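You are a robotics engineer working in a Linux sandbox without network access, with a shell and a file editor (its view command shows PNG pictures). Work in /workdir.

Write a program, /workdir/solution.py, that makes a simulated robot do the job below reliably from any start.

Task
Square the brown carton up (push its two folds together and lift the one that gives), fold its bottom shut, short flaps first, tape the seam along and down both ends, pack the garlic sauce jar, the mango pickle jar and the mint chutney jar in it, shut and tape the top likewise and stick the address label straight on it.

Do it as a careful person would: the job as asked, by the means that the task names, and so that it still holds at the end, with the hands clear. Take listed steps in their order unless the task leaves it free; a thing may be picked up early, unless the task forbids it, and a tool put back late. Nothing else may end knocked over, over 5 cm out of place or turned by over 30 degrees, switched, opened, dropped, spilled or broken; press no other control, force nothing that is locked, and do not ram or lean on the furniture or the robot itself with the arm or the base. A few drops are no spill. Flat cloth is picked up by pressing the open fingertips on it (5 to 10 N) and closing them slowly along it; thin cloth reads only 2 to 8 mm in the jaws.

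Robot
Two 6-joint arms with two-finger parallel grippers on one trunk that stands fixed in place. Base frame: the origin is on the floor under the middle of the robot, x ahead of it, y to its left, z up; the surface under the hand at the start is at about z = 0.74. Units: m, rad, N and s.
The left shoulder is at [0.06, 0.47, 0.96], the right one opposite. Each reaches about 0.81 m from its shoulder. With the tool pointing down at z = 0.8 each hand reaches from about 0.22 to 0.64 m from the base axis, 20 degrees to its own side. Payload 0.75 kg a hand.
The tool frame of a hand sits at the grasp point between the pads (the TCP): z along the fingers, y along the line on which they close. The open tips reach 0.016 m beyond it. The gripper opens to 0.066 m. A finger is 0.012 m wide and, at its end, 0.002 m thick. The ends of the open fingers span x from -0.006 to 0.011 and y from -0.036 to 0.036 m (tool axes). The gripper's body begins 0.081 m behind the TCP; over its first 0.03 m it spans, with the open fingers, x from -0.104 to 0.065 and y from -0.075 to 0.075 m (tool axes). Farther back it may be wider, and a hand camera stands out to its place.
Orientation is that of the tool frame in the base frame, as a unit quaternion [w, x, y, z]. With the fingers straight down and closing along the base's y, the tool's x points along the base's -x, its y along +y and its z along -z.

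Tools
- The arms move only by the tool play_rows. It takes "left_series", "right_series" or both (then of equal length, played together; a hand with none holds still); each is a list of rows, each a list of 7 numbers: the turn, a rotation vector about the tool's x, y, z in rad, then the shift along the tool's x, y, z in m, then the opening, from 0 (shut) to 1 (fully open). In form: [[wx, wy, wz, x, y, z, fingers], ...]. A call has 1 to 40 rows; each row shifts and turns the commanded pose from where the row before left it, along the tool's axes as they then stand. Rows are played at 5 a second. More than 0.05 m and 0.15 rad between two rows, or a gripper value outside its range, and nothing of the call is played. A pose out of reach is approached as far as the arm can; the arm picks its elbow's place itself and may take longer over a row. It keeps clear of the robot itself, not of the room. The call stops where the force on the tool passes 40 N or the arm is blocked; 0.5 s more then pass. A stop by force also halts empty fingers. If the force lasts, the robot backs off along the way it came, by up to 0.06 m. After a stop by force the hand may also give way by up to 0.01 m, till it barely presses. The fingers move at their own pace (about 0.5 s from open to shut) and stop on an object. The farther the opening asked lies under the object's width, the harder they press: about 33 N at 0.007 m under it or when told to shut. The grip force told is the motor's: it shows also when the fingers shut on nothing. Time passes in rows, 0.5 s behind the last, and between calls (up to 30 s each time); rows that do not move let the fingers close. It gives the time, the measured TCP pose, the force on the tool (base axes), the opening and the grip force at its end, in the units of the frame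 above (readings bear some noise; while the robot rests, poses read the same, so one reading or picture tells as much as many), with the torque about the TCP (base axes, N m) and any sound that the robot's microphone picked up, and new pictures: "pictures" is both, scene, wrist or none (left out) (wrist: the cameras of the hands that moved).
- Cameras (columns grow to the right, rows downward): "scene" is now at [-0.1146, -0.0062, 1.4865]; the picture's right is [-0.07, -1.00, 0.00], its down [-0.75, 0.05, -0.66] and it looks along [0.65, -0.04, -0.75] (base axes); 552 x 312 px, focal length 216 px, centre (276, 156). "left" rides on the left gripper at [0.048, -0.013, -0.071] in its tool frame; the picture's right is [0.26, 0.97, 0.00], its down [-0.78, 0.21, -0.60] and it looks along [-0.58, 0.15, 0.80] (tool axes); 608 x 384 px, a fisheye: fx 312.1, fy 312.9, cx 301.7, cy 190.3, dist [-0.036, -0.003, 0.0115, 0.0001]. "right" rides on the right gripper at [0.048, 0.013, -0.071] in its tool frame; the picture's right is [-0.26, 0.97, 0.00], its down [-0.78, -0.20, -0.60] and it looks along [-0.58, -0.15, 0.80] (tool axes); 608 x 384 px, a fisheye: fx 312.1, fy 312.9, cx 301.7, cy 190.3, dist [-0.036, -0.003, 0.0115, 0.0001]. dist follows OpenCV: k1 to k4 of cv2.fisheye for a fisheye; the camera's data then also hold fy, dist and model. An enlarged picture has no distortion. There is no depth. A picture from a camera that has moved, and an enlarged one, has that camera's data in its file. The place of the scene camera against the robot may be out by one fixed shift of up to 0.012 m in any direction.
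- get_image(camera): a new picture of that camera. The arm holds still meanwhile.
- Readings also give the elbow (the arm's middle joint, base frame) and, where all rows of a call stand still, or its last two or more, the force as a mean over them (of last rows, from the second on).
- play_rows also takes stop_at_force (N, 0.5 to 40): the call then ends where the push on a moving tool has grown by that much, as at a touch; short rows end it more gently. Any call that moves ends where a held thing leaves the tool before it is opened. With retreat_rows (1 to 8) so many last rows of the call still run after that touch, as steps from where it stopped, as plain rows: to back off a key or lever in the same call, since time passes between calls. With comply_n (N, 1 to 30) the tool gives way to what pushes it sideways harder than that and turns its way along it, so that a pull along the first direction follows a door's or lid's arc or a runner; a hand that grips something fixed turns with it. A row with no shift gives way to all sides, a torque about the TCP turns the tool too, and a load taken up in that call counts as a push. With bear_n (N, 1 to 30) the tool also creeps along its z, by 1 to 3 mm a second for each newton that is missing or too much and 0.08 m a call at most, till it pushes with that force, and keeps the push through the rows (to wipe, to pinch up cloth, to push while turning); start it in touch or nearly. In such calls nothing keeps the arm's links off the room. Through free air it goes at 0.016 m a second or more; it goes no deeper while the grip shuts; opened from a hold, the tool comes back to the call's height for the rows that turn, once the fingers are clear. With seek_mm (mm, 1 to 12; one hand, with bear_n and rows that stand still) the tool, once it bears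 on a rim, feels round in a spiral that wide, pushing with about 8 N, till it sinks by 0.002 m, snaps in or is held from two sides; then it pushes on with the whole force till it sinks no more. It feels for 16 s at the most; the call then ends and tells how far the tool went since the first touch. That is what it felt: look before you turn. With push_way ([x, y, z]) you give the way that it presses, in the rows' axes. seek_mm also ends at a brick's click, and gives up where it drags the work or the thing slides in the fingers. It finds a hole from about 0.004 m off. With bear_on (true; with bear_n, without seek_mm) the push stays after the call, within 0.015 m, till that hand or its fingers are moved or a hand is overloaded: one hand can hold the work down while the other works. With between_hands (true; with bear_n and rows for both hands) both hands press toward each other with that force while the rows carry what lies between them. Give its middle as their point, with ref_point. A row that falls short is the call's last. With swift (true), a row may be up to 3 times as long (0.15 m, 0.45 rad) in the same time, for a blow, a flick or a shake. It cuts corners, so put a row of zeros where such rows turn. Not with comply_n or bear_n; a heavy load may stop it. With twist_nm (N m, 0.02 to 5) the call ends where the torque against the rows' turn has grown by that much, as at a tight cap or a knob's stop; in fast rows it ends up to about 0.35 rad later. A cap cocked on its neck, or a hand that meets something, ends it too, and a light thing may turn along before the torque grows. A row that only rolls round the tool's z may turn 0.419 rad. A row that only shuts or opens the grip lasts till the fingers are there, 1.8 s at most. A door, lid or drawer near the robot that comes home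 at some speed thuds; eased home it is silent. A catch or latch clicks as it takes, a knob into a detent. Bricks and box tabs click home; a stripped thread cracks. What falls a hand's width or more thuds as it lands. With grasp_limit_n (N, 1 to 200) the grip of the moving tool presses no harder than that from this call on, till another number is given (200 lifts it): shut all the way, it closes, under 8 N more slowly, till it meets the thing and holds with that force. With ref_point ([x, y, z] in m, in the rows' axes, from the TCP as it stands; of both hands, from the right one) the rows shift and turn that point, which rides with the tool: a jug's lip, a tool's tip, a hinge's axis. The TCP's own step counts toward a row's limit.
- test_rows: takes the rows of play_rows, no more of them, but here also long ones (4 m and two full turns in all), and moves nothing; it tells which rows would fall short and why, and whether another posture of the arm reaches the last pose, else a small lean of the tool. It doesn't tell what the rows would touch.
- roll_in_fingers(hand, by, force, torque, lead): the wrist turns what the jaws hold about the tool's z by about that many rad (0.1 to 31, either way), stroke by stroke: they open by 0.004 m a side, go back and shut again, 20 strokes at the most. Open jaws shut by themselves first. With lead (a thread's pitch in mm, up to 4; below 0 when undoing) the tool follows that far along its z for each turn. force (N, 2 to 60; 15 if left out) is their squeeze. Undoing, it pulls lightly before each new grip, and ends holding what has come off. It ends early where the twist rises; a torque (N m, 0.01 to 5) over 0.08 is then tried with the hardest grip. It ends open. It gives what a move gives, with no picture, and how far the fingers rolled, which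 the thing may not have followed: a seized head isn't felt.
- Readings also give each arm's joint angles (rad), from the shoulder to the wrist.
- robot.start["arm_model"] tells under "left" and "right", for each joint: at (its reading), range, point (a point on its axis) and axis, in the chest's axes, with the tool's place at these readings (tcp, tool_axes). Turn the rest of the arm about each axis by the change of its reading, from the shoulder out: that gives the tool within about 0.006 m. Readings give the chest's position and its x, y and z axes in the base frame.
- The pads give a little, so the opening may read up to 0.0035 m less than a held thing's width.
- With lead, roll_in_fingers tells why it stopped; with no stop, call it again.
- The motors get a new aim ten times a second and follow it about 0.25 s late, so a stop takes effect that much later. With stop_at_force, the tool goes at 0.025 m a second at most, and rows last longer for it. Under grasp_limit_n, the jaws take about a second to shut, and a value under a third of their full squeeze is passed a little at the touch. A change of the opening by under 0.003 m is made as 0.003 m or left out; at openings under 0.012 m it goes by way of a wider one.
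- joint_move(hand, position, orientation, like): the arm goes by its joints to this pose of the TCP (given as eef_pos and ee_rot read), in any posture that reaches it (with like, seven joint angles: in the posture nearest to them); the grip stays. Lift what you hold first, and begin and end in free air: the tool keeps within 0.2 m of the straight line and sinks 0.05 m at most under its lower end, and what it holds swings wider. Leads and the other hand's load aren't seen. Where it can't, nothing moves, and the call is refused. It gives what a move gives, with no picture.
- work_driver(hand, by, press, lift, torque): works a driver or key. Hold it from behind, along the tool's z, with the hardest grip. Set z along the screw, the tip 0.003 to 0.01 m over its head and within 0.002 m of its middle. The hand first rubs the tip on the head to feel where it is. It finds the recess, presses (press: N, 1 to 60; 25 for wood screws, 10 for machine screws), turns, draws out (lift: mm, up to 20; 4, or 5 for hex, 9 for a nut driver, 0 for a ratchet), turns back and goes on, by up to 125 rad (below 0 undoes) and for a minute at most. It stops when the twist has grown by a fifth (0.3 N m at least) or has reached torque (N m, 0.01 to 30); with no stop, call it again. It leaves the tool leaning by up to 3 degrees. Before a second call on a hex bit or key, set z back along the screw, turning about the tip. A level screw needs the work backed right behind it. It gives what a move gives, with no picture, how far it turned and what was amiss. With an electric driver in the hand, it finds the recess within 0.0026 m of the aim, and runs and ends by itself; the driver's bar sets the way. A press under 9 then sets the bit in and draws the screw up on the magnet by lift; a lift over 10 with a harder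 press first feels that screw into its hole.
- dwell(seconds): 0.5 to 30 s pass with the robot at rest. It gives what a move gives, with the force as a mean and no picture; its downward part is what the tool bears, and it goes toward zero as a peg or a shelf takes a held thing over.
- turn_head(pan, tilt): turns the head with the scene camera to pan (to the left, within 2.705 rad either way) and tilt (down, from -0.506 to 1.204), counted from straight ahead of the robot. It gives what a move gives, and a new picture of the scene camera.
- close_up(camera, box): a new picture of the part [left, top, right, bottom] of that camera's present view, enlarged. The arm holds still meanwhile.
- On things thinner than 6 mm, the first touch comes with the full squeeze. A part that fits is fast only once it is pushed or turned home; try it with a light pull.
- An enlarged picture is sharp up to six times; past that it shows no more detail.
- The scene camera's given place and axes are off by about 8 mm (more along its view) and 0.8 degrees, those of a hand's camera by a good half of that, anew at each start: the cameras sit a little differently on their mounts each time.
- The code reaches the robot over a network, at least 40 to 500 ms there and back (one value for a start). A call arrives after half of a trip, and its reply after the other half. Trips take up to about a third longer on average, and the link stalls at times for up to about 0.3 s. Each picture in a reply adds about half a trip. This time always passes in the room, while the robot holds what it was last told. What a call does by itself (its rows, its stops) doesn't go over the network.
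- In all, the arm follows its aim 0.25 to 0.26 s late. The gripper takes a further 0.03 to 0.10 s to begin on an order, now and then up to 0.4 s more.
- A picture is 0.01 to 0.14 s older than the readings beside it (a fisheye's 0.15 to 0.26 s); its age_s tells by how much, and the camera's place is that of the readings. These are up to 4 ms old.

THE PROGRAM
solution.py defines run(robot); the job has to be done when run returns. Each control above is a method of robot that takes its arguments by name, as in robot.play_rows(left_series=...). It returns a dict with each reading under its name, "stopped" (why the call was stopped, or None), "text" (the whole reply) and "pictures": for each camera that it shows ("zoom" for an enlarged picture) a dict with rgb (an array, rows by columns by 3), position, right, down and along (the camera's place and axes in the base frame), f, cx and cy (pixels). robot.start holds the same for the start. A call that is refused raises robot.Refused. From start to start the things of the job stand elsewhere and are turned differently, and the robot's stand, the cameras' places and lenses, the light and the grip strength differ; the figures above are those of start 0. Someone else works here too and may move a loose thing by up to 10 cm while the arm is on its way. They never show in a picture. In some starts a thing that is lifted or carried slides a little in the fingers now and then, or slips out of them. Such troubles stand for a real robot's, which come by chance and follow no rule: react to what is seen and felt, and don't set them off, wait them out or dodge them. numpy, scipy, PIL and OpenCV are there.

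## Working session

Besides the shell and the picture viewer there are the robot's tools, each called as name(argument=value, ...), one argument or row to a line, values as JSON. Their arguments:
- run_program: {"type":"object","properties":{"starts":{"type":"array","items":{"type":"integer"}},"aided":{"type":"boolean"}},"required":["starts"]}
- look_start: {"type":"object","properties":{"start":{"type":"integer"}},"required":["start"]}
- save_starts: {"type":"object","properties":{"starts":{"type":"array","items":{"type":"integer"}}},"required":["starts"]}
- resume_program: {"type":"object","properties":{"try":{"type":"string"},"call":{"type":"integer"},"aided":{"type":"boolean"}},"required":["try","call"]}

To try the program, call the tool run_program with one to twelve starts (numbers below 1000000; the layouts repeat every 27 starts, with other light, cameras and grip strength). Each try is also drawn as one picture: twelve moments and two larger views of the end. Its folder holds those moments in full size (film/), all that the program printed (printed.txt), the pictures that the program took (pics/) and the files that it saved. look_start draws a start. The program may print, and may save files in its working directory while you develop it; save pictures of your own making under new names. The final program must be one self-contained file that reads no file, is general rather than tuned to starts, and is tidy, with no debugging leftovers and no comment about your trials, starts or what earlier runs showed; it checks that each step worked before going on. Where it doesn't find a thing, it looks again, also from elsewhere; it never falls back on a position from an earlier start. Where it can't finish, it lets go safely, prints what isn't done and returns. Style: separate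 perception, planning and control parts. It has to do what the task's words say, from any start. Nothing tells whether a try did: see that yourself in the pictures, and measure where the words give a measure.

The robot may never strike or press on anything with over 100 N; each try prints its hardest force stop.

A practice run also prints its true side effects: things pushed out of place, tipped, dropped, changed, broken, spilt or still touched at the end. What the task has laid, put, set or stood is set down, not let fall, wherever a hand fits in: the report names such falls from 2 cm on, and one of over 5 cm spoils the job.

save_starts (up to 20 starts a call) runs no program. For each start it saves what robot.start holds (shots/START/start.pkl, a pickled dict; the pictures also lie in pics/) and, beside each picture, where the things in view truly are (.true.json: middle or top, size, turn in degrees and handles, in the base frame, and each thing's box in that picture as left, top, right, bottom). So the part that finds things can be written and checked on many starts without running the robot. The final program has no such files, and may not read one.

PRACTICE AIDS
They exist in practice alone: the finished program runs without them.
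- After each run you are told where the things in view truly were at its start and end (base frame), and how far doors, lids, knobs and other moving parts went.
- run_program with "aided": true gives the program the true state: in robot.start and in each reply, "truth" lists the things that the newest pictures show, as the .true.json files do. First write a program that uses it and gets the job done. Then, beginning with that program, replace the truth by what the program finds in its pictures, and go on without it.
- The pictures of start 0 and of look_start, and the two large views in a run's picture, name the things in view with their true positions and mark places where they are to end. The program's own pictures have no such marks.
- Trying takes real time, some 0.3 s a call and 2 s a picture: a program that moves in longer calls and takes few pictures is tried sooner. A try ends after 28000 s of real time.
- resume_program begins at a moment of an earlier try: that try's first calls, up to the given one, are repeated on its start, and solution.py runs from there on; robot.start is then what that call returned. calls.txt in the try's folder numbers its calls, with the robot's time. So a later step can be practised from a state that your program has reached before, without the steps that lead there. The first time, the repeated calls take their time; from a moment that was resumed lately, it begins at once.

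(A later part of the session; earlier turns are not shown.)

```bash
cd /workdir; ls; wc -l src/*; cat cfg.json
```

```text
__pycache__
build
build.py
cfg.json
dev.py
dry.py
fake.py
film.sh
last.sh
lib.py
mont.py
pics
rp.py
runs
shots
solution.py
src
start0
tmp
wrap.py
      0 src/__pycache__
    210 src/a_geometry.py
    243 src/b_control.py
    133 src/c_space.py
    737 src/d_plan.py
    486 src/e_see.py
    223 src/f_table.py
    622 src/g_job.py
   2654 total
{"hook":"/workdir/tmp/h2.py","troubles":1,"limit":370,"until":3,"resume":"/workdir/runs/086_start216/st/140.pkl"}
```

```bash
cd /workdir; cat src/g_job.py
```

```text
from b_control import *
from f_table import *

# ======================================================================
# Control: moving about the table
# ======================================================================

class Worker:
    """Moves the hands about the table without touching what is known to be on it."""

    def __init__(self, robot):
        self.arms = Arms(robot)
        self.eyes = Eyes(robot, self.arms)
        self.table = Table(self.eyes)

    def balls(self, hand, q=None, opening=0.0):
        arm = self.arms.arm[hand]
        return arm_balls(hand, arm.aim if q is None else q, max(opening, self.arms.gap(hand) / JAW), arm.load)

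    def routes(self, goals, grips):
        """Free routes to these joint angles for one arm after the other, in the order given."""
        blocks = self.table.all_blocks() + [TABLE_TOP]
        where, routes = {h: self.arms.arm[h].aim for h in HANDS}, {}
        for h, goal in goals:
            other = self.balls(OTHER[h], where[OTHER[h]], grips[OTHER[h]])

            def gap(q):
                balls = self.balls(h, q, grips[h])
                return min(room_gap(balls, blocks), own_gap(h, balls), ball_gap(balls, other))

            routes[h], where[h] = find_route(where[h], goal, gap), goal
        return routes

    def go(self, left=None, right=None, grips=None):
        """Bring the arms to these joint angles by free ways, together where that is safe. Fingers that hold something stay shut."""
        goals = [(h, q) for h, q in zip(HANDS, (left, right)) if q is not None]
        grips = {h: arm.opening if arm.holds else (grips or {}).get(h, arm.opening) for h, arm in self.arms.arm.items()}
        try:
            routes = self.routes(goals, grips)
        except Trouble:
            routes = self.routes(goals[::-1], grips)
        swept = [np.vstack([self.balls(h, q, grips[h]) for a, b in zip([self.arms.arm[h].aim] + r, r) for q in between(a, b, 0.2)])
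                 for h, r in routes.items()]
        for turn in [routes] if len(routes) == 2 and ball_gap(*swept) > 0.02 else [{h: r} for h, r in routes.items()]:
            self.arms.swing(**turn, grips=grips)

    def away(self, hand):
        return np.abs(self.arms.arm[hand].aim - postures(hand, HOME[hand])[0]).max() > 0.1

    def home(self, *hands):
        self.go(**{h: postures(h, HOME[h])[0] for h in hands or HANDS if self.away(h)})

    def start(self, *ways):
        """Bring the hands to where these ways begin."""
        self.go(**{way.hand: way.path[0] for way in ways}, grips={way.hand: way.grips[0] for way in ways})
        for way in ways:
            self.arms.settle(way.hand, within=0.002, tries=3)

    def lead(self, ways, first, last=None, speed=0.06):
        """Lead the hands through a stretch of their ways."""
        self.arms.trace(**{way.hand: way.poses[first:last] for way in ways}, speed=speed, grips={way.hand: way.grips[first:last] for way in ways})

    def press(self, hand, T, force):
        """Touch down at a pose and bear on it."""
        self.arms.trace(**{hand: [T] + self.arms.bearing(hand, [T], -force * Z)}, speed=0.045)

    def approach(self, plan, find, hover):
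        """Bring a hand along its way to a thing, up to the pose hover(way). It looks again as it goes, since things get moved."""
        way = plan()
        for _ in range(4):
            self.start(way)
            hand, moved = way.hand, find(way.hand)
            way = plan()
            if moved < 0.02 and np.abs(way.path[0] - self.arms.arm[hand].aim).max() < 0.2:
                self.arms.move(**{hand: hover(way)}, speed=0.12)
                self.arms.settle(hand)
                if find(hand) < 0.007:
                    return way
                self.arms.move(**{hand: way.poses[0]}, speed=0.12)
                way = plan()
        raise Trouble("a thing does not stay where it is seen")

    def meet_carton(self, plan):
        """Bring the hands to the start of the ways that a plan gives. If the carton is moved meanwhile, plan again."""
        table = self.table
        for _ in range(3):
            before, ways = table.carton, plan()
            self.start(*ways)
            if table.carton_is_still():
                return ways
            self.home()
            table.find_carton()
            if alike(before.K, table.carton.K):
                self.start(*ways)
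                return ways
        raise Trouble("the carton does not stay where it is seen")

    def withdraw(self, *hands):
        """Draw hands back and up from wherever they are, together."""
        arms, ways = self.arms, {}
        arms.rest(*hands)
        for hand in hands:
            if arms.arm[hand].holds == "carton":
                arms.release(hand, 0.45)
            T = arms.aim(hand)
            for back, up in ((0.02, 0.1), (0.05, 0.08), (0.0, 0.06), (0.03, 0.02)):
                poses = [shifted(T, -back * T[:3, 2] + rise * Z) for rise in (0.005, up)]
                if hand not in ways and all(within_limits(inverse(hand, U, arms.arm[hand].aim), 0.01) for U in poses):
                    ways[hand] = poses
        if ways:
            arms.trace(**ways, speed=0.08)


class Roller:
    """Leads the tape gun's roller over the carton. It feels where the card truly is, and hears the tape come off the roll."""

    def __init__(self, arms, lid, grip):
        self.arms, self.lid, self.grip = arms, lid, grip
        self.spot, self.felt = apply(np.linalg.inv(grip), ROLLER), np.zeros(3)

    def lead(self, keys, speed=0.05):
        self.arms.trace(right=[shifted(T, self.felt) for T in self.lid.stroke(self.grip, keys)[0]], speed=speed)

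    def roll(self, key, times=1.0):
        """Go to one key of the way and push there so many times as hard as it says. Gives how often tape was heard to stick."""
        arms, ((T,), (push,)) = self.arms, self.lid.stroke(self.grip, [key])
        arms.heard = []
        for _ in range(3):
            goal = shifted(T, self.felt)
            arms.trace(right=arms.bearing("right", [goal], push * times, self.spot), speed=0.04)
            off = arms.spot("right", self.spot) - apply(goal, self.spot)
            deeper = off @ unit(push) if push.any() else 0.0
            if arms.gap("right") > 0.0235 or np.linalg.norm(self.felt) > 0.035 or np.linalg.norm(off) > 0.02 + abs(deeper):
                raise Trouble("the gun's roller does not run as it should")
            if abs(deeper) < 0.0025:
                break
            self.felt += unit(push) * np.clip(deeper, -0.006, 0.012)
        return arms.heard.count("rip")

    def lay_wall(self, keys):
        """Roll along a wall; once more and harder if not all three lengths of tape stick. Gives how many have."""
        rips = sum(self.roll(key) for key in keys)
        if rips < 3:
            rips += sum(self.roll(key, 1.3) for key in keys[-2::-1] + keys[1:])
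        return rips

    def lay_top(self, keys):
        """Roll along the seam, a length of tape at a time, and push harder where none sticks."""
        for key in keys:
            if not self.roll(key):
                self.roll(key, 1.4)


# ======================================================================
# Control: the job
# ======================================================================

class Job(Worker):
    """The steps of the job. Each goes by what is seen, so it can be taken again after trouble."""

    def __init__(self, robot):
        super().__init__(robot)
        self.gun_place = self.gun_grip = self.jar_slant = self.label_flip = None
        self.below_fold = 0.001

    def steps(self):
        return [("looking the table over", self.look_round), ("squaring the carton up", self.square_up),
                ("folding the bottom shut", self.fold), ("taping the bottom", self.tape),
                ("turning the carton over", self.turn_over), ("packing the jars", self.pack),
                ("folding the top shut", self.fold), ("taping the top", lambda: self.tape(last=True)),
                ("sticking the label on", self.stick_label)]

    def run(self):
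        steps = self.steps()
        for i, (name, step) in enumerate(steps):
            if not self.attempt(name, step):
                self.give_up()
                return print("Not done: " + ", ".join(name for name, _ in steps[i:]))
        print("The carton is packed, taped and labelled.")

    def attempt(self, name, step, tries=5):
        for turn in range(tries):
            try:
                if turn:
                    self.recover()
                step()
                return True
            except (Trouble, self.arms.robot.Refused) as trouble:
                print(f"Trouble in {name}: {trouble}")
        return False

    def let_go(self):
        """Get clear, and put down what the hands hold where it came from."""
        if any(map(self.away, HANDS)):
            self.withdraw(*filter(self.away, HANDS))
        for hand, name in zip(HANDS, self.arms.held()):
            if name in self.table.jars:
                self.home(OTHER[hand])
                self.stand_jar(hand, self.table.jars[name], self.jar_slant)
            elif name == "tape gun":
                self.lay_gun(self.table.gun)
        self.home()

    def recover(self):
        self.let_go()
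        if self.table.carton is not None:
            self.table.find_all()

    def give_up(self):
        try:
            self.let_go()
            if self.gun_place is not None and apart(self.table.gun, self.gun_place)[0] > 0.03:
                self.take_gun()
                self.lay_gun(self.gun_place)
                self.home()
        except (Trouble, self.arms.robot.Refused) as trouble:
            print(f"Trouble in letting go: {trouble}")

    # ---- looking round

    def look_round(self):
        """Find the things, and from views of the flat carton learn where the cameras and hands truly are."""
        arms, eyes, table = self.arms, self.eyes, self.table
        self.home()
        eyes.open()
        table.survey()
        calibration = eyes.calibration
        calibration.seen_carton = table.carton
        calibration.add("scene", None, table.view_of_carton())
        for hand in HANDS:
            arms.set_zero(hand, np.zeros(6))
            for q in plan_views(hand, calibration.mount(hand), table.carton.middle(), table.all_blocks(), self.balls(OTHER[hand])):
                self.go(**{hand: q})
                arms.dwell(0.5)
                calibration.add(hand, eyes.joints(hand), eyes.look(hand))
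            self.home(hand)
        calibration.drop_strays()
        table.survey()
        if not alike(table.carton.K, calibration.carton().K, 0.4) or min(sum(look[0] == h for look in calibration.looks) for h in HANDS) < 5:
            raise Trouble("the views of the carton do not agree")
        for hand in HANDS:
            arms.set_zero(hand, calibration.zero(hand))
        self.gun_place = table.gun

    # ---- moving the carton

    def bring(self, station):
        """See that the carton is where a kind of work can be done on it."""
        table, least = self.table, 0.75 * station.enough
        for _ in range(4):
            if station.merit(table.carton, table.blocks(), table.edge) > least:
                return
            goal, merit = station.place(table.carton, table.blocks(), table.edge)
            if merit < 0.6 * station.enough and self.move_gun_aside():
                continue
            if merit <= 0:
                raise Trouble("there is no place for the carton where the hands can work on it")
            self.carry(goal)
            least = min(0.05, merit / 2)
        raise Trouble("the carton does not come to its place")

    def carry(self, goal):
        """Bring the carton to a goal: flat, under the fingertips; else by a flap."""
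        arms, table = self.arms, self.table
        ways = self.meet_carton(lambda: plan_move(table.carton, goal, table.blocks()))
        if table.carton.flat():
            arms.move(*(shifted(way.poses[1], 0.01 * Z) for way in ways), speed=0.08)
            arms.trace(*(arms.bearing(way.hand, way.poses[1:2], -7.0 * Z) for way in ways), speed=0.045)
            table.expect(goal, table.carton)
            arms.trace(*(arms.bearing(way.hand, way.poses[2:-1], -7.0 * Z) for way in ways), speed=0.06)
        else:
            way, hand = ways[0], ways[0].hand
            arms.move(**{hand: way.poses[1]}, speed=0.08)
            arms.grasp(hand, "carton", 0.0012, 0.006)
            table.expect(goal.upright(), table.carton)
            arms.trace(**{hand: [shifted(T, 0.004 * Z) for T in way.poses[1:-1]]}, speed=0.12)
            arms.move(**{hand: way.poses[-2]}, speed=0.05)
            arms.release(hand, way.grips[0])
        arms.move(**{way.hand: way.poses[-1] for way in ways}, speed=0.1)
        self.home()
        table.find_carton()

    def turn_over(self):
        """Lay the carton on its side between both hands, then stand it on its shut end."""
        arms, table = self.arms, self.table
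        if table.carton.stands() and min(table.carton.lower) < 45:
            goal = plan_turning(table.carton, table.blocks(), table.edge)
            ways = self.meet_carton(lambda: plan_roll(table.carton.path_to(goal, -90), table.blocks()))
            pushes = np.array([c.K[:3, 0] * 10.0 * (gap == 0) for c, gap in squeeze_steps(table.carton.path_to(goal, -90))])
            table.expect(goal, table.carton)
            arms.trace(*(arms.bearing(way.hand, way.poses, side * pushes)[1:] for way, side in zip(ways, (1, -1))), speed=0.07)
            self.home()
            table.find_carton()
            if table.carton.stands():
                raise Trouble("the carton has not turned")
        self.bring(PACKING)

    # ---- squaring up

    def square_up(self):
        table = self.table
        for _ in range(6):
            if table.carton.square > 76:
                return
            if table.carton.flat():
                self.bring(SQUARING)
            tube = self.meet_carton(lambda: plan_squaring(table.carton, table.blocks()))[0].note
            square = table.carton.square
            table.expect(*tube.outcomes(table.carton))
            self.touch_folds(tube, square)
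            reached = self.lift_fold(tube) if square < 25 else (square, 0.0)
            if reached:
                self.bend(tube, reached)
            else:
                self.withdraw(*HANDS)
            self.home()
            table.find_carton(0.06)
        raise Trouble("the carton does not stay square")

    def touch_folds(self, tube, square):
        """Feel for the table beside both folds. Then hold the right fingertip just under its fold and slide the carton against it."""
        arms = self.arms
        arms.move(*tube.beside(0.02))
        for depth in (0.005, 0.009, 0.013):
            arms.move(*tube.beside(-depth), speed=0.04)
            if min(arms.miss(h)[2] for h in HANDS) > 0.0025:
                break
        left, right = (arms.spot(h, tube.TIPS[h])[2] - TABLE for h in HANDS)
        fold = HINGE_LONG * X + tube.right_fold(square) + (right - (self.below_fold if square < 25 else 0.008)) * Z
        arms.move(tube.left([-0.012, 0, left - 0.002]), tube.right([HINGE_LONG + HINGE_SHORT + 0.012, 0, fold[2] + 0.012]), speed=0.1)
        arms.move(right=tube.right(fold + 0.01 * X), speed=0.03)
        arms.settle("right", along=Z, within=0.0008, tries=8)
        arms.rest("right")
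        arms.move(left=tube.left([0.017, 0, left - 0.002]), speed=0.03)
        arms.rest("left")
        tube.align(*(arms.spot(h, tube.TIPS[h]) for h in HANDS), square)

    def lift_fold(self, tube):
        """Push the folds together and lift the right one till the carton gives. Gives the angle and the squeeze that it took, or None.

        A fingertip that is too high slips over the fold, and one that is too low lifts the carton as a stiff plate."""
        arms = self.arms

        def span():
            return np.linalg.norm(np.subtract(*(arms.spot(h, tube.TIPS[h]) for h in HANDS)))

        flat = span()
        for square, squeeze in tube.LIFT:
            arms.move(right=tube.hands(square, 0, squeeze)[1], speed=0.03)
            if flat - span() > tube.span(FLAT) - tube.span(square) + 0.013:
                self.below_fold = min(self.below_fold + 0.001, 0.004)
                return None
            if square > 18 and flat - span() > 0.007:
                return square, squeeze
        self.below_fold = max(self.below_fold - 0.0012, -0.002)
        arms.move(right=tube.hands(3, 0, 0.0)[1], speed=0.05)
        return None

    def bend(self, tube, reached):
        """Bend the walls well past square, since they spring back, and ease them off."""
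        arms, last = self.arms, np.array([reached[0], 0, reached[1], 0, 0])
        for key in [key for key in tube.BEND if key[0] > reached[0] + 5] + list(tube.EASE):
            arms.follow(*zip(*(tube.hands(*k) for k in np.linspace(last, key, 6)[1:])))
            last = key
            if key == tube.BEND[-1]:
                arms.dwell(2)
        for hands, speed in zip(tube.leave(), (0.04, 0.15)):
            arms.move(*hands, speed=speed)

    # ---- folding

    def fold(self):
        """Fold the upper flaps, the short ones first. The long ones are left ajar over them."""
        table = self.table
        for _ in range(7):
            upper = table.carton.upper if table.carton.stands() else OPEN
            shorts, longs = (upper[LEFT], upper[RIGHT]), (upper[FAR], upper[NEAR])
            if min(longs) > 35 and min(shorts) > 55:
                return
            if min(shorts) < 30:
                self.bring(FOLDING)
                self.fold_shorts()
            elif min(shorts) < 55 or min(longs) < 7 or max(longs) < 25:
                self.bring(FOLDING)
                self.hook_longs()
            else:
                self.fold_longs()
            self.home()
            table.find_carton()
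        raise Trouble("the flaps do not stay down")

    def fold_shorts(self):
        table = self.table
        ways = self.meet_carton(lambda: plan_shorts(table.carton, table.blocks()))
        table.expect(table.carton.but(upper=(0, 55, 0, 55)), table.carton)
        self.lead(ways, 1)

    def hook_longs(self):
        """Hold the short flaps down and start the long ones over them, from both ends at once."""
        arms, table = self.arms, self.table
        ways = self.meet_carton(lambda: plan_hooks(table.carton, table.blocks()))
        table.expect(table.carton.but(upper=(34, 85, 34, 85)), table.carton)
        self.lead(ways, 1, 2)
        arms.trace(*(arms.bearing(way.hand, way.poses[2:-1], way.note[2:-1]) for way in ways), speed=0.04, grips={way.hand: way.grips[2:-1] for way in ways})
        self.lead(ways, -1, speed=0.1)

    def fold_longs(self):
        table = self.table
        if merit_of(lambda: plan_longs(table.carton, table.blocks())) < 0.05:
            self.bring(FOLDING)
        ways = self.meet_carton(lambda: plan_longs(table.carton, table.blocks()))
        table.expect(table.carton.but(upper=AJAR), table.carton)
        self.lead(ways, 1, 4, 0.05)
        if max(np.linalg.norm(self.arms.miss(h)) for h in HANDS) > 0.018:
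            self.arms.trace(*(way.poses[2::-1] for way in ways), speed=0.05)
            self.home()
            table.find_carton()
            self.bring(FOLDING)
            return self.hook_longs()
        self.lead(ways, 4, -1, 0.05)
        self.lead(ways, -1)

    # ---- jars

    def take_jar(self, hand, name, slant):
        arms, table = self.arms, self.table

        def plan():
            return best_way(plan_jar(hand, table.jars[name], slant, table.all_blocks(but=table.jars), table.jar_posts(but=[name])), "the " + name)

        way = self.approach(plan, lambda hand: table.find_jar(name, hand), lambda way: shifted(way.poses[1], 0.035 * Z))
        arms.move(**{hand: way.poses[1]}, speed=0.06)
        arms.grasp(hand, name, 0.034, 0.045, held_balls(jar_grip(slant), JAR_BALLS))
        self.jar_slant = slant
        arms.move(**{hand: way.poses[0]}, speed=0.1)

    def set_jar(self, way, foot):
        """Set the jar down on this spot and leave it. Gives whether it is seen to stand there."""
        arms, hand, name = self.arms, way.hand, self.arms.arm[way.hand].holds
        self.go(**{hand: way.path[0]})
        arms.trace(**{hand: way.poses[1:-1] + [shifted(way.poses[-1], 0.05 * Z)]}, speed=0.12)
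        arms.settle(hand)
        arms.move(**{hand: shifted(way.poses[-1], -0.002 * Z)}, speed=0.04)
        arms.release(hand, way.grips[0])
        self.table.note_jar(name, foot)
        arms.move(**{hand: shifted(way.poses[-1], 0.035 * Z)}, speed=0.08)
        stands = self.table.jar_stands(name, foot, hand)
        arms.trace(**{hand: way.poses[-2::-1]}, speed=0.12)
        return stands

    def stand_jar(self, hand, foot, slant):
        table = self.table
        self.set_jar(best_way(plan_jar(hand, foot, slant, table.all_blocks(but=table.jars), table.jar_posts()), "stand a jar down"), foot)

    def pack(self):
        """Put the jars in with the right hand. Those that are too far for it, the left hand stands nearer first."""
        table = self.table
        while table.jars:
            self.bring(PACKING)
            name = min(table.jars, key=lambda n: np.linalg.norm(table.jars[n] - SHOULDER["right"]))
            slant = plan_packing(table.carton, table.blocks(), len(table.packed))[0].note[0]
            others = table.all_blocks(but=table.jars)
            if merit_of(lambda: plan_jar("right", table.jars[name], slant, others, table.jar_posts(but=[name]))[:1]) < 0.35:
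                relay = plan_relay(table.spots(), slant, table.all_blocks(but=[name, "board"]))
                self.take_jar("left", name, 20)
                self.stand_jar("left", relay, 20)
                self.home()
            self.take_jar("right", name, slant)
            way, = self.meet_carton(lambda: plan_packing(table.carton, table.blocks(), len(table.packed), slant))
            if not self.set_jar(way, way.note[1]):
                raise Trouble(f"the {name} is in the carton, but is not seen to stand")
            self.home()
            table.find_carton()

    # ---- taping

    def find_gun(self, hand):
        """Find the gun again. If someone has moved it, the place that it belongs in has moved with it."""
        old, moved = self.table.gun, self.table.find_gun(hand)
        if moved > 0.02:
            self.gun_place = pose(self.gun_place[:3, 3] + self.table.gun[:3, 3] - old[:3, 3], self.table.gun[:3, :3] @ old[:3, :3].T @ self.gun_place[:3, :3])
        return moved

    def take_gun(self):
        arms, table = self.arms, self.table
        way = self.approach(lambda: plan_gun(table.gun, GUN_GRIP, table.all_blocks(but=["tape gun"])), self.find_gun, lambda way: way.poses[1])
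        arms.move(right=way.poses[2], speed=0.05)
        arms.grasp("right", "tape gun", 0.019, 0.025, held_balls(GUN_GRIP, GUN_BALLS))
        felt = np.linalg.inv(table.gun) @ arms.pose("right")
        self.gun_grip = pose([felt[0, 3], GUN_GRIP[1, 3], felt[2, 3]], GUN_GRIP[:3, :3])
        arms.arm["right"].burden = (GUN_WEIGHT, apply(np.linalg.inv(self.gun_grip), [0.02, 0, 0]))
        arms.trace(right=way.poses[1::-1], speed=0.1)

    def lay_gun(self, place):
        arms, table = self.arms, self.table
        way = plan_gun(place, self.gun_grip, table.all_blocks())
        self.go(right=way.path[0])
        arms.move(right=way.poses[1], speed=0.1)
        arms.move(right=way.poses[2], speed=0.04)
        arms.arm["right"].burden = None
        arms.move(right=way.poses[2])
        arms.release("right", way.grips[0])
        table.gun = place
        arms.trace(right=way.poses[1::-1], speed=0.1)
        table.find_gun("right")

    def move_gun_aside(self):
        """Make room by laying the gun farther off for the time being. False if it is there already."""
        place = plan_gun_aside(self.gun_place, self.table.blocks(but=["tape gun"]))
        if self.table.gun[1, 3] < place[1, 3] + 0.025:
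            return False
        self.take_gun()
        self.lay_gun(place)
        self.home()
        self.table.find_carton()
        return True

    def hold_lid(self, way):
        self.start(way)
        self.press("left", way.poses[1], 20.0)

    def leave_lid(self, way):
        self.arms.trace(left=way.poses[::-1], speed=0.06)
        self.home("left")

    def show_gun(self):
        """Hold the gun over the carton and see how it lies in the hand, since it droops when it is lifted. Gives the grip."""
        table = self.table
        self.meet_carton(lambda: plan_stroke(table.carton, self.gun_grip, table.blocks()))
        return table.find_grip(self.gun_grip)

    def lay_strip(self):
        """Lay one strip from the right wall over the seam to the left wall. Gives how many lengths were heard to stick on each wall."""
        arms, table = self.arms, self.table
        grip = self.show_gun()
        _, holder, steadier = plan_taping(table.carton, grip, table.blocks())
        lid = Lid(table.carton)
        roller = Roller(arms, lid, grip)
        roller.lead(lid.SHOWN[1:] + lid.COME[:1], 0.15)
        table.expect(table.carton.but(upper=SHUT), table.carton)
        self.hold_lid(holder)
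        roller.lead(lid.COME[1:], 0.08)
        arms.settle("right", 0.01 * lid.T[:3, 0])
        right = roller.lay_wall(lid.UP)
        roller.lead(lid.ROUND)
        roller.lay_top(lid.TOP[:lid.TACKS])
        self.leave_lid(holder)
        roller.lay_top(lid.TOP[lid.TACKS:])
        self.hold_lid(steadier)
        roller.lead(lid.OVER)
        arms.settle("right", 0.008 * Z)
        left = roller.lay_wall(lid.DOWN)
        roller.lead(lid.LEAVE, 0.08)
        self.leave_lid(steadier)
        return right, left

    def tape(self, last=False):
        """Tape the seam and down both ends. Where the strip has not stuck, another is laid over it."""
        table, walls = self.table, (0, 0)
        for needed in (3, 2, 2):
            self.bring(TAPING)
            self.take_gun()
            walls = np.maximum(walls, self.lay_strip())
            self.lay_gun(self.gun_place if last else table.gun)
            self.home()
            table.find_carton()
            top, left = table.find_tape()
            if top.all() and min(walls[0], max(walls[1], left.sum())) >= needed:
                break
        else:
            raise Trouble("the tape has not stuck all along")
        table.expect(table.carton.but(upper=SHUT))
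        if last and not alike(table.gun, self.gun_place, 2.5):
            self.take_gun()
            self.lay_gun(self.gun_place)
            self.home()

    # ---- label

    def peel_label(self):
        arms, table = self.arms, self.table
        way = self.approach(lambda: plan_peel(table.label, table.all_blocks(but=["label"])), table.find_label, lambda way: way.poses[1])
        arms.move(left=way.poses[2], speed=0.04)
        arms.grasp("left", "label", 0.0, 0.002, np.array([[0, 0, z, 0.035] for z in (0.03, 0.07)]))
        for T in way.poses[3:]:
            arms.move(left=T, speed=0.03)
        self.label_flip = way.note[1]

    def stick_label(self):
        """Lay the label on one long flap with the left hand, and press it on with the right."""
        arms, table = self.arms, self.table
        if arms.arm["left"].holds != "label":
            self.peel_label()
        presses = []

        def plan():
            lay, *presses[:] = plan_label(table.carton, self.label_flip, table.blocks())
            return [lay]

        lay, = self.meet_carton(plan)
        press = presses[0]
        arms.move(left=lay.poses[1])
        arms.settle("left")
        arms.arm["left"].hold(None)
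        arms.trace(left=lay.poses[2:5], speed=0.04)
        self.start(press)
        self.press("right", press.poses[1], 8.0)
        arms.trace(right=press.poses[2:4], speed=0.05)
        self.press("right", press.poses[4], 8.0)
        arms.follow(left=[lay.poses[5]] * 3, grips={"left": lay.grips[5]})
        arms.move(left=lay.poses[6], speed=0.03)
        arms.move(left=lay.poses[7], speed=0.08)
        self.home("left")
        arms.trace(right=press.poses[5:7], speed=0.05)
        self.press("right", press.poses[7], 8.0)
        arms.move(right=press.poses[8], speed=0.06)
        self.home()
        table.confirm_label(lay.note)


def run(robot):
    Job(robot).run()
```

```bash
cd /workdir; cat src/b_control.py
```

```text
from a_geometry import *

# ======================================================================
# Control
# ======================================================================

ROW_SHIFT, ROW_TURN, ROWS_PER_CALL = 0.049, 0.147, 40


def read_pose(reading, hand):
    w, x, y, z = reading[hand + "_ee_rot"]
    return pose(reading[hand + "_eef_pos"], Rotation.from_quat([x, y, z, w]).as_matrix())


class Arm:
    """What one arm has been told, where it is meant to be, its joints' zero errors and the state of their friction."""

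    def __init__(self, hand):
        self.hand = hand
        self.command = None
        self.aim = None
        self.way = np.zeros(6)
        self.trim = np.zeros(6)
        self.zero = np.zeros(6)
        self.opening = 1.0
        self.hold(None)

    def hold(self, name, load=None, burden=None):
        """Note what the hand holds, the balls that fill it, and its weight with the spot where that acts."""
        self.holds, self.load, self.burden = name, load, burden

    def command_for(self, q):
        """The pose to command so that the joints come to rest at q."""
        self.way = np.clip(self.way + (q - self.aim) / 0.002, -1, 1)
        self.aim = q
        sag, band = joint_lag(self.hand, q)
        if self.burden:
            weight, spot = self.burden
            sag -= weight * jacobian(self.hand, q, spot)[2] / JOINT_STIFFNESS
        wanted = q - self.zero - sag + self.way * band - self.trim
        return forward(self.hand, np.clip(wanted, JOINT_LOW + 0.005, JOINT_HIGH - 0.005))


class Arms:
    """Moves both arms along joint paths and makes up for their sag and friction."""

    def __init__(self, robot):
        self.robot = robot
        self.reading = robot.start
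        self.arm = {h: Arm(h) for h in HANDS}
        self.heard = []
        for h in HANDS:
            self.arm[h].opening = min(1.0, self.gap(h) / JAW)
            self.anchor(h)

    # ---- readings

    def take(self, reply):
        if "left_eef_pos" in reply:
            self.reading = reply
        for sounds in re.findall(r"heard: (.*)", reply["text"]):
            self.heard += sounds.split(", ")
        return reply

    def read_joints(self, hand):
        return np.array(self.reading[hand + "_joint angles"])[[0, 1, 3, 4, 5, 6]]

    def joints(self, hand):
        return self.read_joints(hand) + self.arm[hand].zero

    def pose(self, hand):
        return forward(hand, self.joints(hand))

    def set_zero(self, hand, zero):
        arm = self.arm[hand]
        arm.aim, arm.zero = arm.aim + zero - arm.zero, zero

    def spot(self, hand, spot):
        return apply(self.pose(hand), spot)

    def aim(self, hand):
        return forward(hand, self.arm[hand].aim)

    def miss(self, hand):
        """From where the tool is meant to be to where it is."""
        return self.pose(hand)[:3, 3] - self.aim(hand)[:3, 3]

    def held(self):
        return [arm.holds for arm in self.arm.values()]

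    def gap(self, hand):
        return self.reading[hand + "_finger_gap"]

    # ---- motion

    def anchor(self, hand):
        """Make the arm's commanded pose known again by sending it to where it is."""
        arm, T, q = self.arm[hand], read_pose(self.reading, hand), self.read_joints(hand)
        x, y, z, w = Rotation.from_matrix(T[:3, :3]).as_quat()
        try:
            self.take(self.robot.joint_move(hand=hand, position=T[:3, 3].tolist(), orientation=[w, x, y, z], like=np.insert(q, 2, 0.0).tolist()))
        except self.robot.Refused:
            pass
        arm.command, arm.aim, arm.way = T, self.joints(hand), np.zeros(6)

    def play(self, paths, **options):
        """Play lists of (joint angles, opening), one for each moving hand."""
        rows, steps_of_rows = {h: [] for h in paths}, []
        for i in range(max(map(len, paths.values()))):
            steps = {h: path[min(i, len(path) - 1)] for h, path in paths.items()}
            goals = {h: self.arm[h].command_for(q) for h, (q, _) in steps.items()}
            spans = [apart(self.arm[h].command, T) for h, T in goals.items()]
            parts = int(max(max(d / ROW_SHIFT, a / ROW_TURN) for d, a in spans)) + 1
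            steps_of_rows += [i] * parts
            for h, goal in goals.items():
                arm = self.arm[h]
                arm.opening = float(np.clip(steps[h][1], 0, 1))
                for k in range(parts):
                    T = blend(arm.command, goal, 1 / (parts - k))
                    D = np.linalg.inv(arm.command) @ T
                    rows[h].append([*rot_log(D[:3, :3]).tolist(), *D[:3, 3].tolist(), arm.opening])
                    arm.command = T
        for i in range(0, len(steps_of_rows), ROWS_PER_CALL):
            series = {h + "_series": r[i:i + ROWS_PER_CALL] for h, r in rows.items()}
            reply = self.take(self.robot.play_rows(**series, **options))
            if reply["stopped"] or "out of reach" in reply["text"]:
                row = self._judge_stop(reply["stopped"] or "a pose was out of reach", paths)
                step = steps_of_rows[min(i + row, len(steps_of_rows) - 1)]
                return self.play({h: path[min(step, len(path) - 1):] for h, path in paths.items()}, **options)

    def _judge_stop(self, reason, hands):
        """The row to go on from, if it is only that something has left fingers which were not meant to hold it."""
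        for h in hands:
            self.anchor(h)
        row = re.search(r"row (\d+)", reason)
        if not row or "left the tool" not in reason:
            raise Halted(reason.split(";")[0])
        for h in hands:
            if self.arm[h].holds and OTHER[h] + " hand" not in reason:
                lost = self.arm[h].holds
                self.arm[h].hold(None)
                raise Slipped(f"the {lost} has slipped out of the {h} hand")
        return int(row[1])

    def solve(self, hand, poses):
        """The joint path through these poses from the arm's present aim."""
        q, path = self.arm[hand].aim, []
        for T in poses:
            q = inverse(hand, drawn_in(hand, T), q)
            if not within_limits(q, 0.0):
                raise Trouble(f"the {hand} hand cannot reach {T[:3, 3].round(3)}")
            path.append(q)
        return path

    def bearing(self, hand, poses, forces, spot=(0, 0, TIP)):
        """The poses to lead the soft arm through so that a spot of the tool, stopped at the poses given, presses with these forces."""
        forces = np.broadcast_to(forces, (len(poses), 3))
        return [forward(hand, q + force @ jacobian(hand, q, spot)[:3] / JOINT_STIFFNESS) for q, force in zip(self.solve(hand, poses), forces)]

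    def follow(self, left=None, right=None, grips=None, **options):
        """Lead the hands through lists of poses, a row for each; grips holds an opening or a list of them."""
        paths = {}
        for h, poses in zip(HANDS, (left, right)):
            grip = (grips or {}).get(h)
            if poses is None and grip is None:
                continue
            qs = self.solve(h, poses) if poses is not None else [self.arm[h].aim]
            grip = self.arm[h].opening if grip is None else grip
            paths[h] = list(zip(qs, np.broadcast_to(grip, len(qs))))
        self.play(paths, **options)

    def move(self, left=None, right=None, speed=0.2, grips=None, **options):
        """Move the hands along straight lines, so that they arrive together."""
        goals = {h: [T] for h, T in zip(HANDS, (left, right)) if T is not None}
        self.trace(**goals, speed=speed, grips=grips, **options)

    def trace(self, left=None, right=None, speed=0.2, grips=None, **options):
        """Lead the hands through lists of poses of equal length, on straight lines between them; grips may hold such lists too."""
        ways = {h: [self.aim(h)] + list(poses) for h, poses in zip(HANDS, (left, right)) if poses is not None}
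        lines, marks = {h: [] for h in ways}, [0]
        for i in range(len(next(iter(ways.values()))) - 1):
            spans = [apart(w[i], w[i + 1]) for w in ways.values()]
            n = int(max(max(d * 5 / speed, a / 0.13) for d, a in spans)) + 1
            for h, w in ways.items():
                lines[h] += [blend(w[i], w[i + 1], (k + 1) / n) for k in range(n)]
            marks.append(marks[-1] + n)
        grips = {h: g if np.isscalar(g) else np.interp(np.arange(marks[-1]) + 1, marks, [self.arm[h].opening, *g])
                 for h, g in (grips or {}).items()}
        self.follow(**lines, grips=grips, **options)

    def swing(self, left=None, right=None, grips=None):
        """Move the arms by their joints, through lists of joint angles."""
        paths = {}
        for h, stops in zip(HANDS, (left, right)):
            if stops is None:
                continue
            q, path = self.arm[h].aim, []
            self.arm[h].trim = np.zeros(6)
            for goal in stops:
                samples = [forward(h, q + (goal - q) * t) for t in np.linspace(0, 1, 11)]
                pace = max(max(d / 0.04, a / 0.13) for d, a in map(apart, samples, samples[1:])) * 10
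                n = int(max(pace, np.abs(goal - q).max() / 0.2)) + 1
                path += [q + (goal - q) * (i + 1) / n for i in range(n)]
                q = goal
            paths[h] = [(q, (grips or {}).get(h, self.arm[h].opening)) for q in path]
        self.play(paths)

    def grip(self, left=None, right=None, **options):
        wanted = {h: g for h, g in zip(HANDS, (left, right)) if g is not None}
        self.play({h: [(self.arm[h].aim, g)] for h, g in wanted.items()}, **options)

    def settle(self, hand, back=0.01 * Z, within=0.0015, along=None, tries=4):
        """Bring a hand in free air to its aim: learn what it misses by, draw back and come again."""
        arm, goal = self.arm[hand], self.aim(hand)
        for _ in range(tries):
            miss = self.miss(hand)
            if (np.linalg.norm(miss) if along is None else abs(miss @ along)) < within:
                return True
            arm.trim += 0.7 * (self.joints(hand) - arm.aim)
            self.follow(**{hand: [shifted(goal, back * k) for k in (1, 0.4, 0)]})
        return False

    def grasp(self, hand, name, least, most, load=None, burden=None):
        """Shut the fingers on a thing whose width lies between these bounds."""
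        opening = self.arm[hand].opening
        self.grip(**{hand: 0.0})
        if not least <= self.gap(hand) <= most:
            self.grip(**{hand: opening})
            raise Trouble(f"the {hand} hand has missed the {name}")
        self.arm[hand].hold(name, load, burden)

    def release(self, hand, opening):
        self.arm[hand].hold(None)
        self.grip(**{hand: opening})

    def dwell(self, seconds):
        self.take(self.robot.dwell(seconds=seconds))

    def rest(self, *hands):
        """Let hands stay where they are, held by their joints' friction and pressing on nothing."""
        for h in hands:
            self.arm[h].aim, self.arm[h].way = self.joints(h), np.zeros(6)
        self.play({h: [(self.arm[h].aim, self.arm[h].opening)] for h in hands})
```

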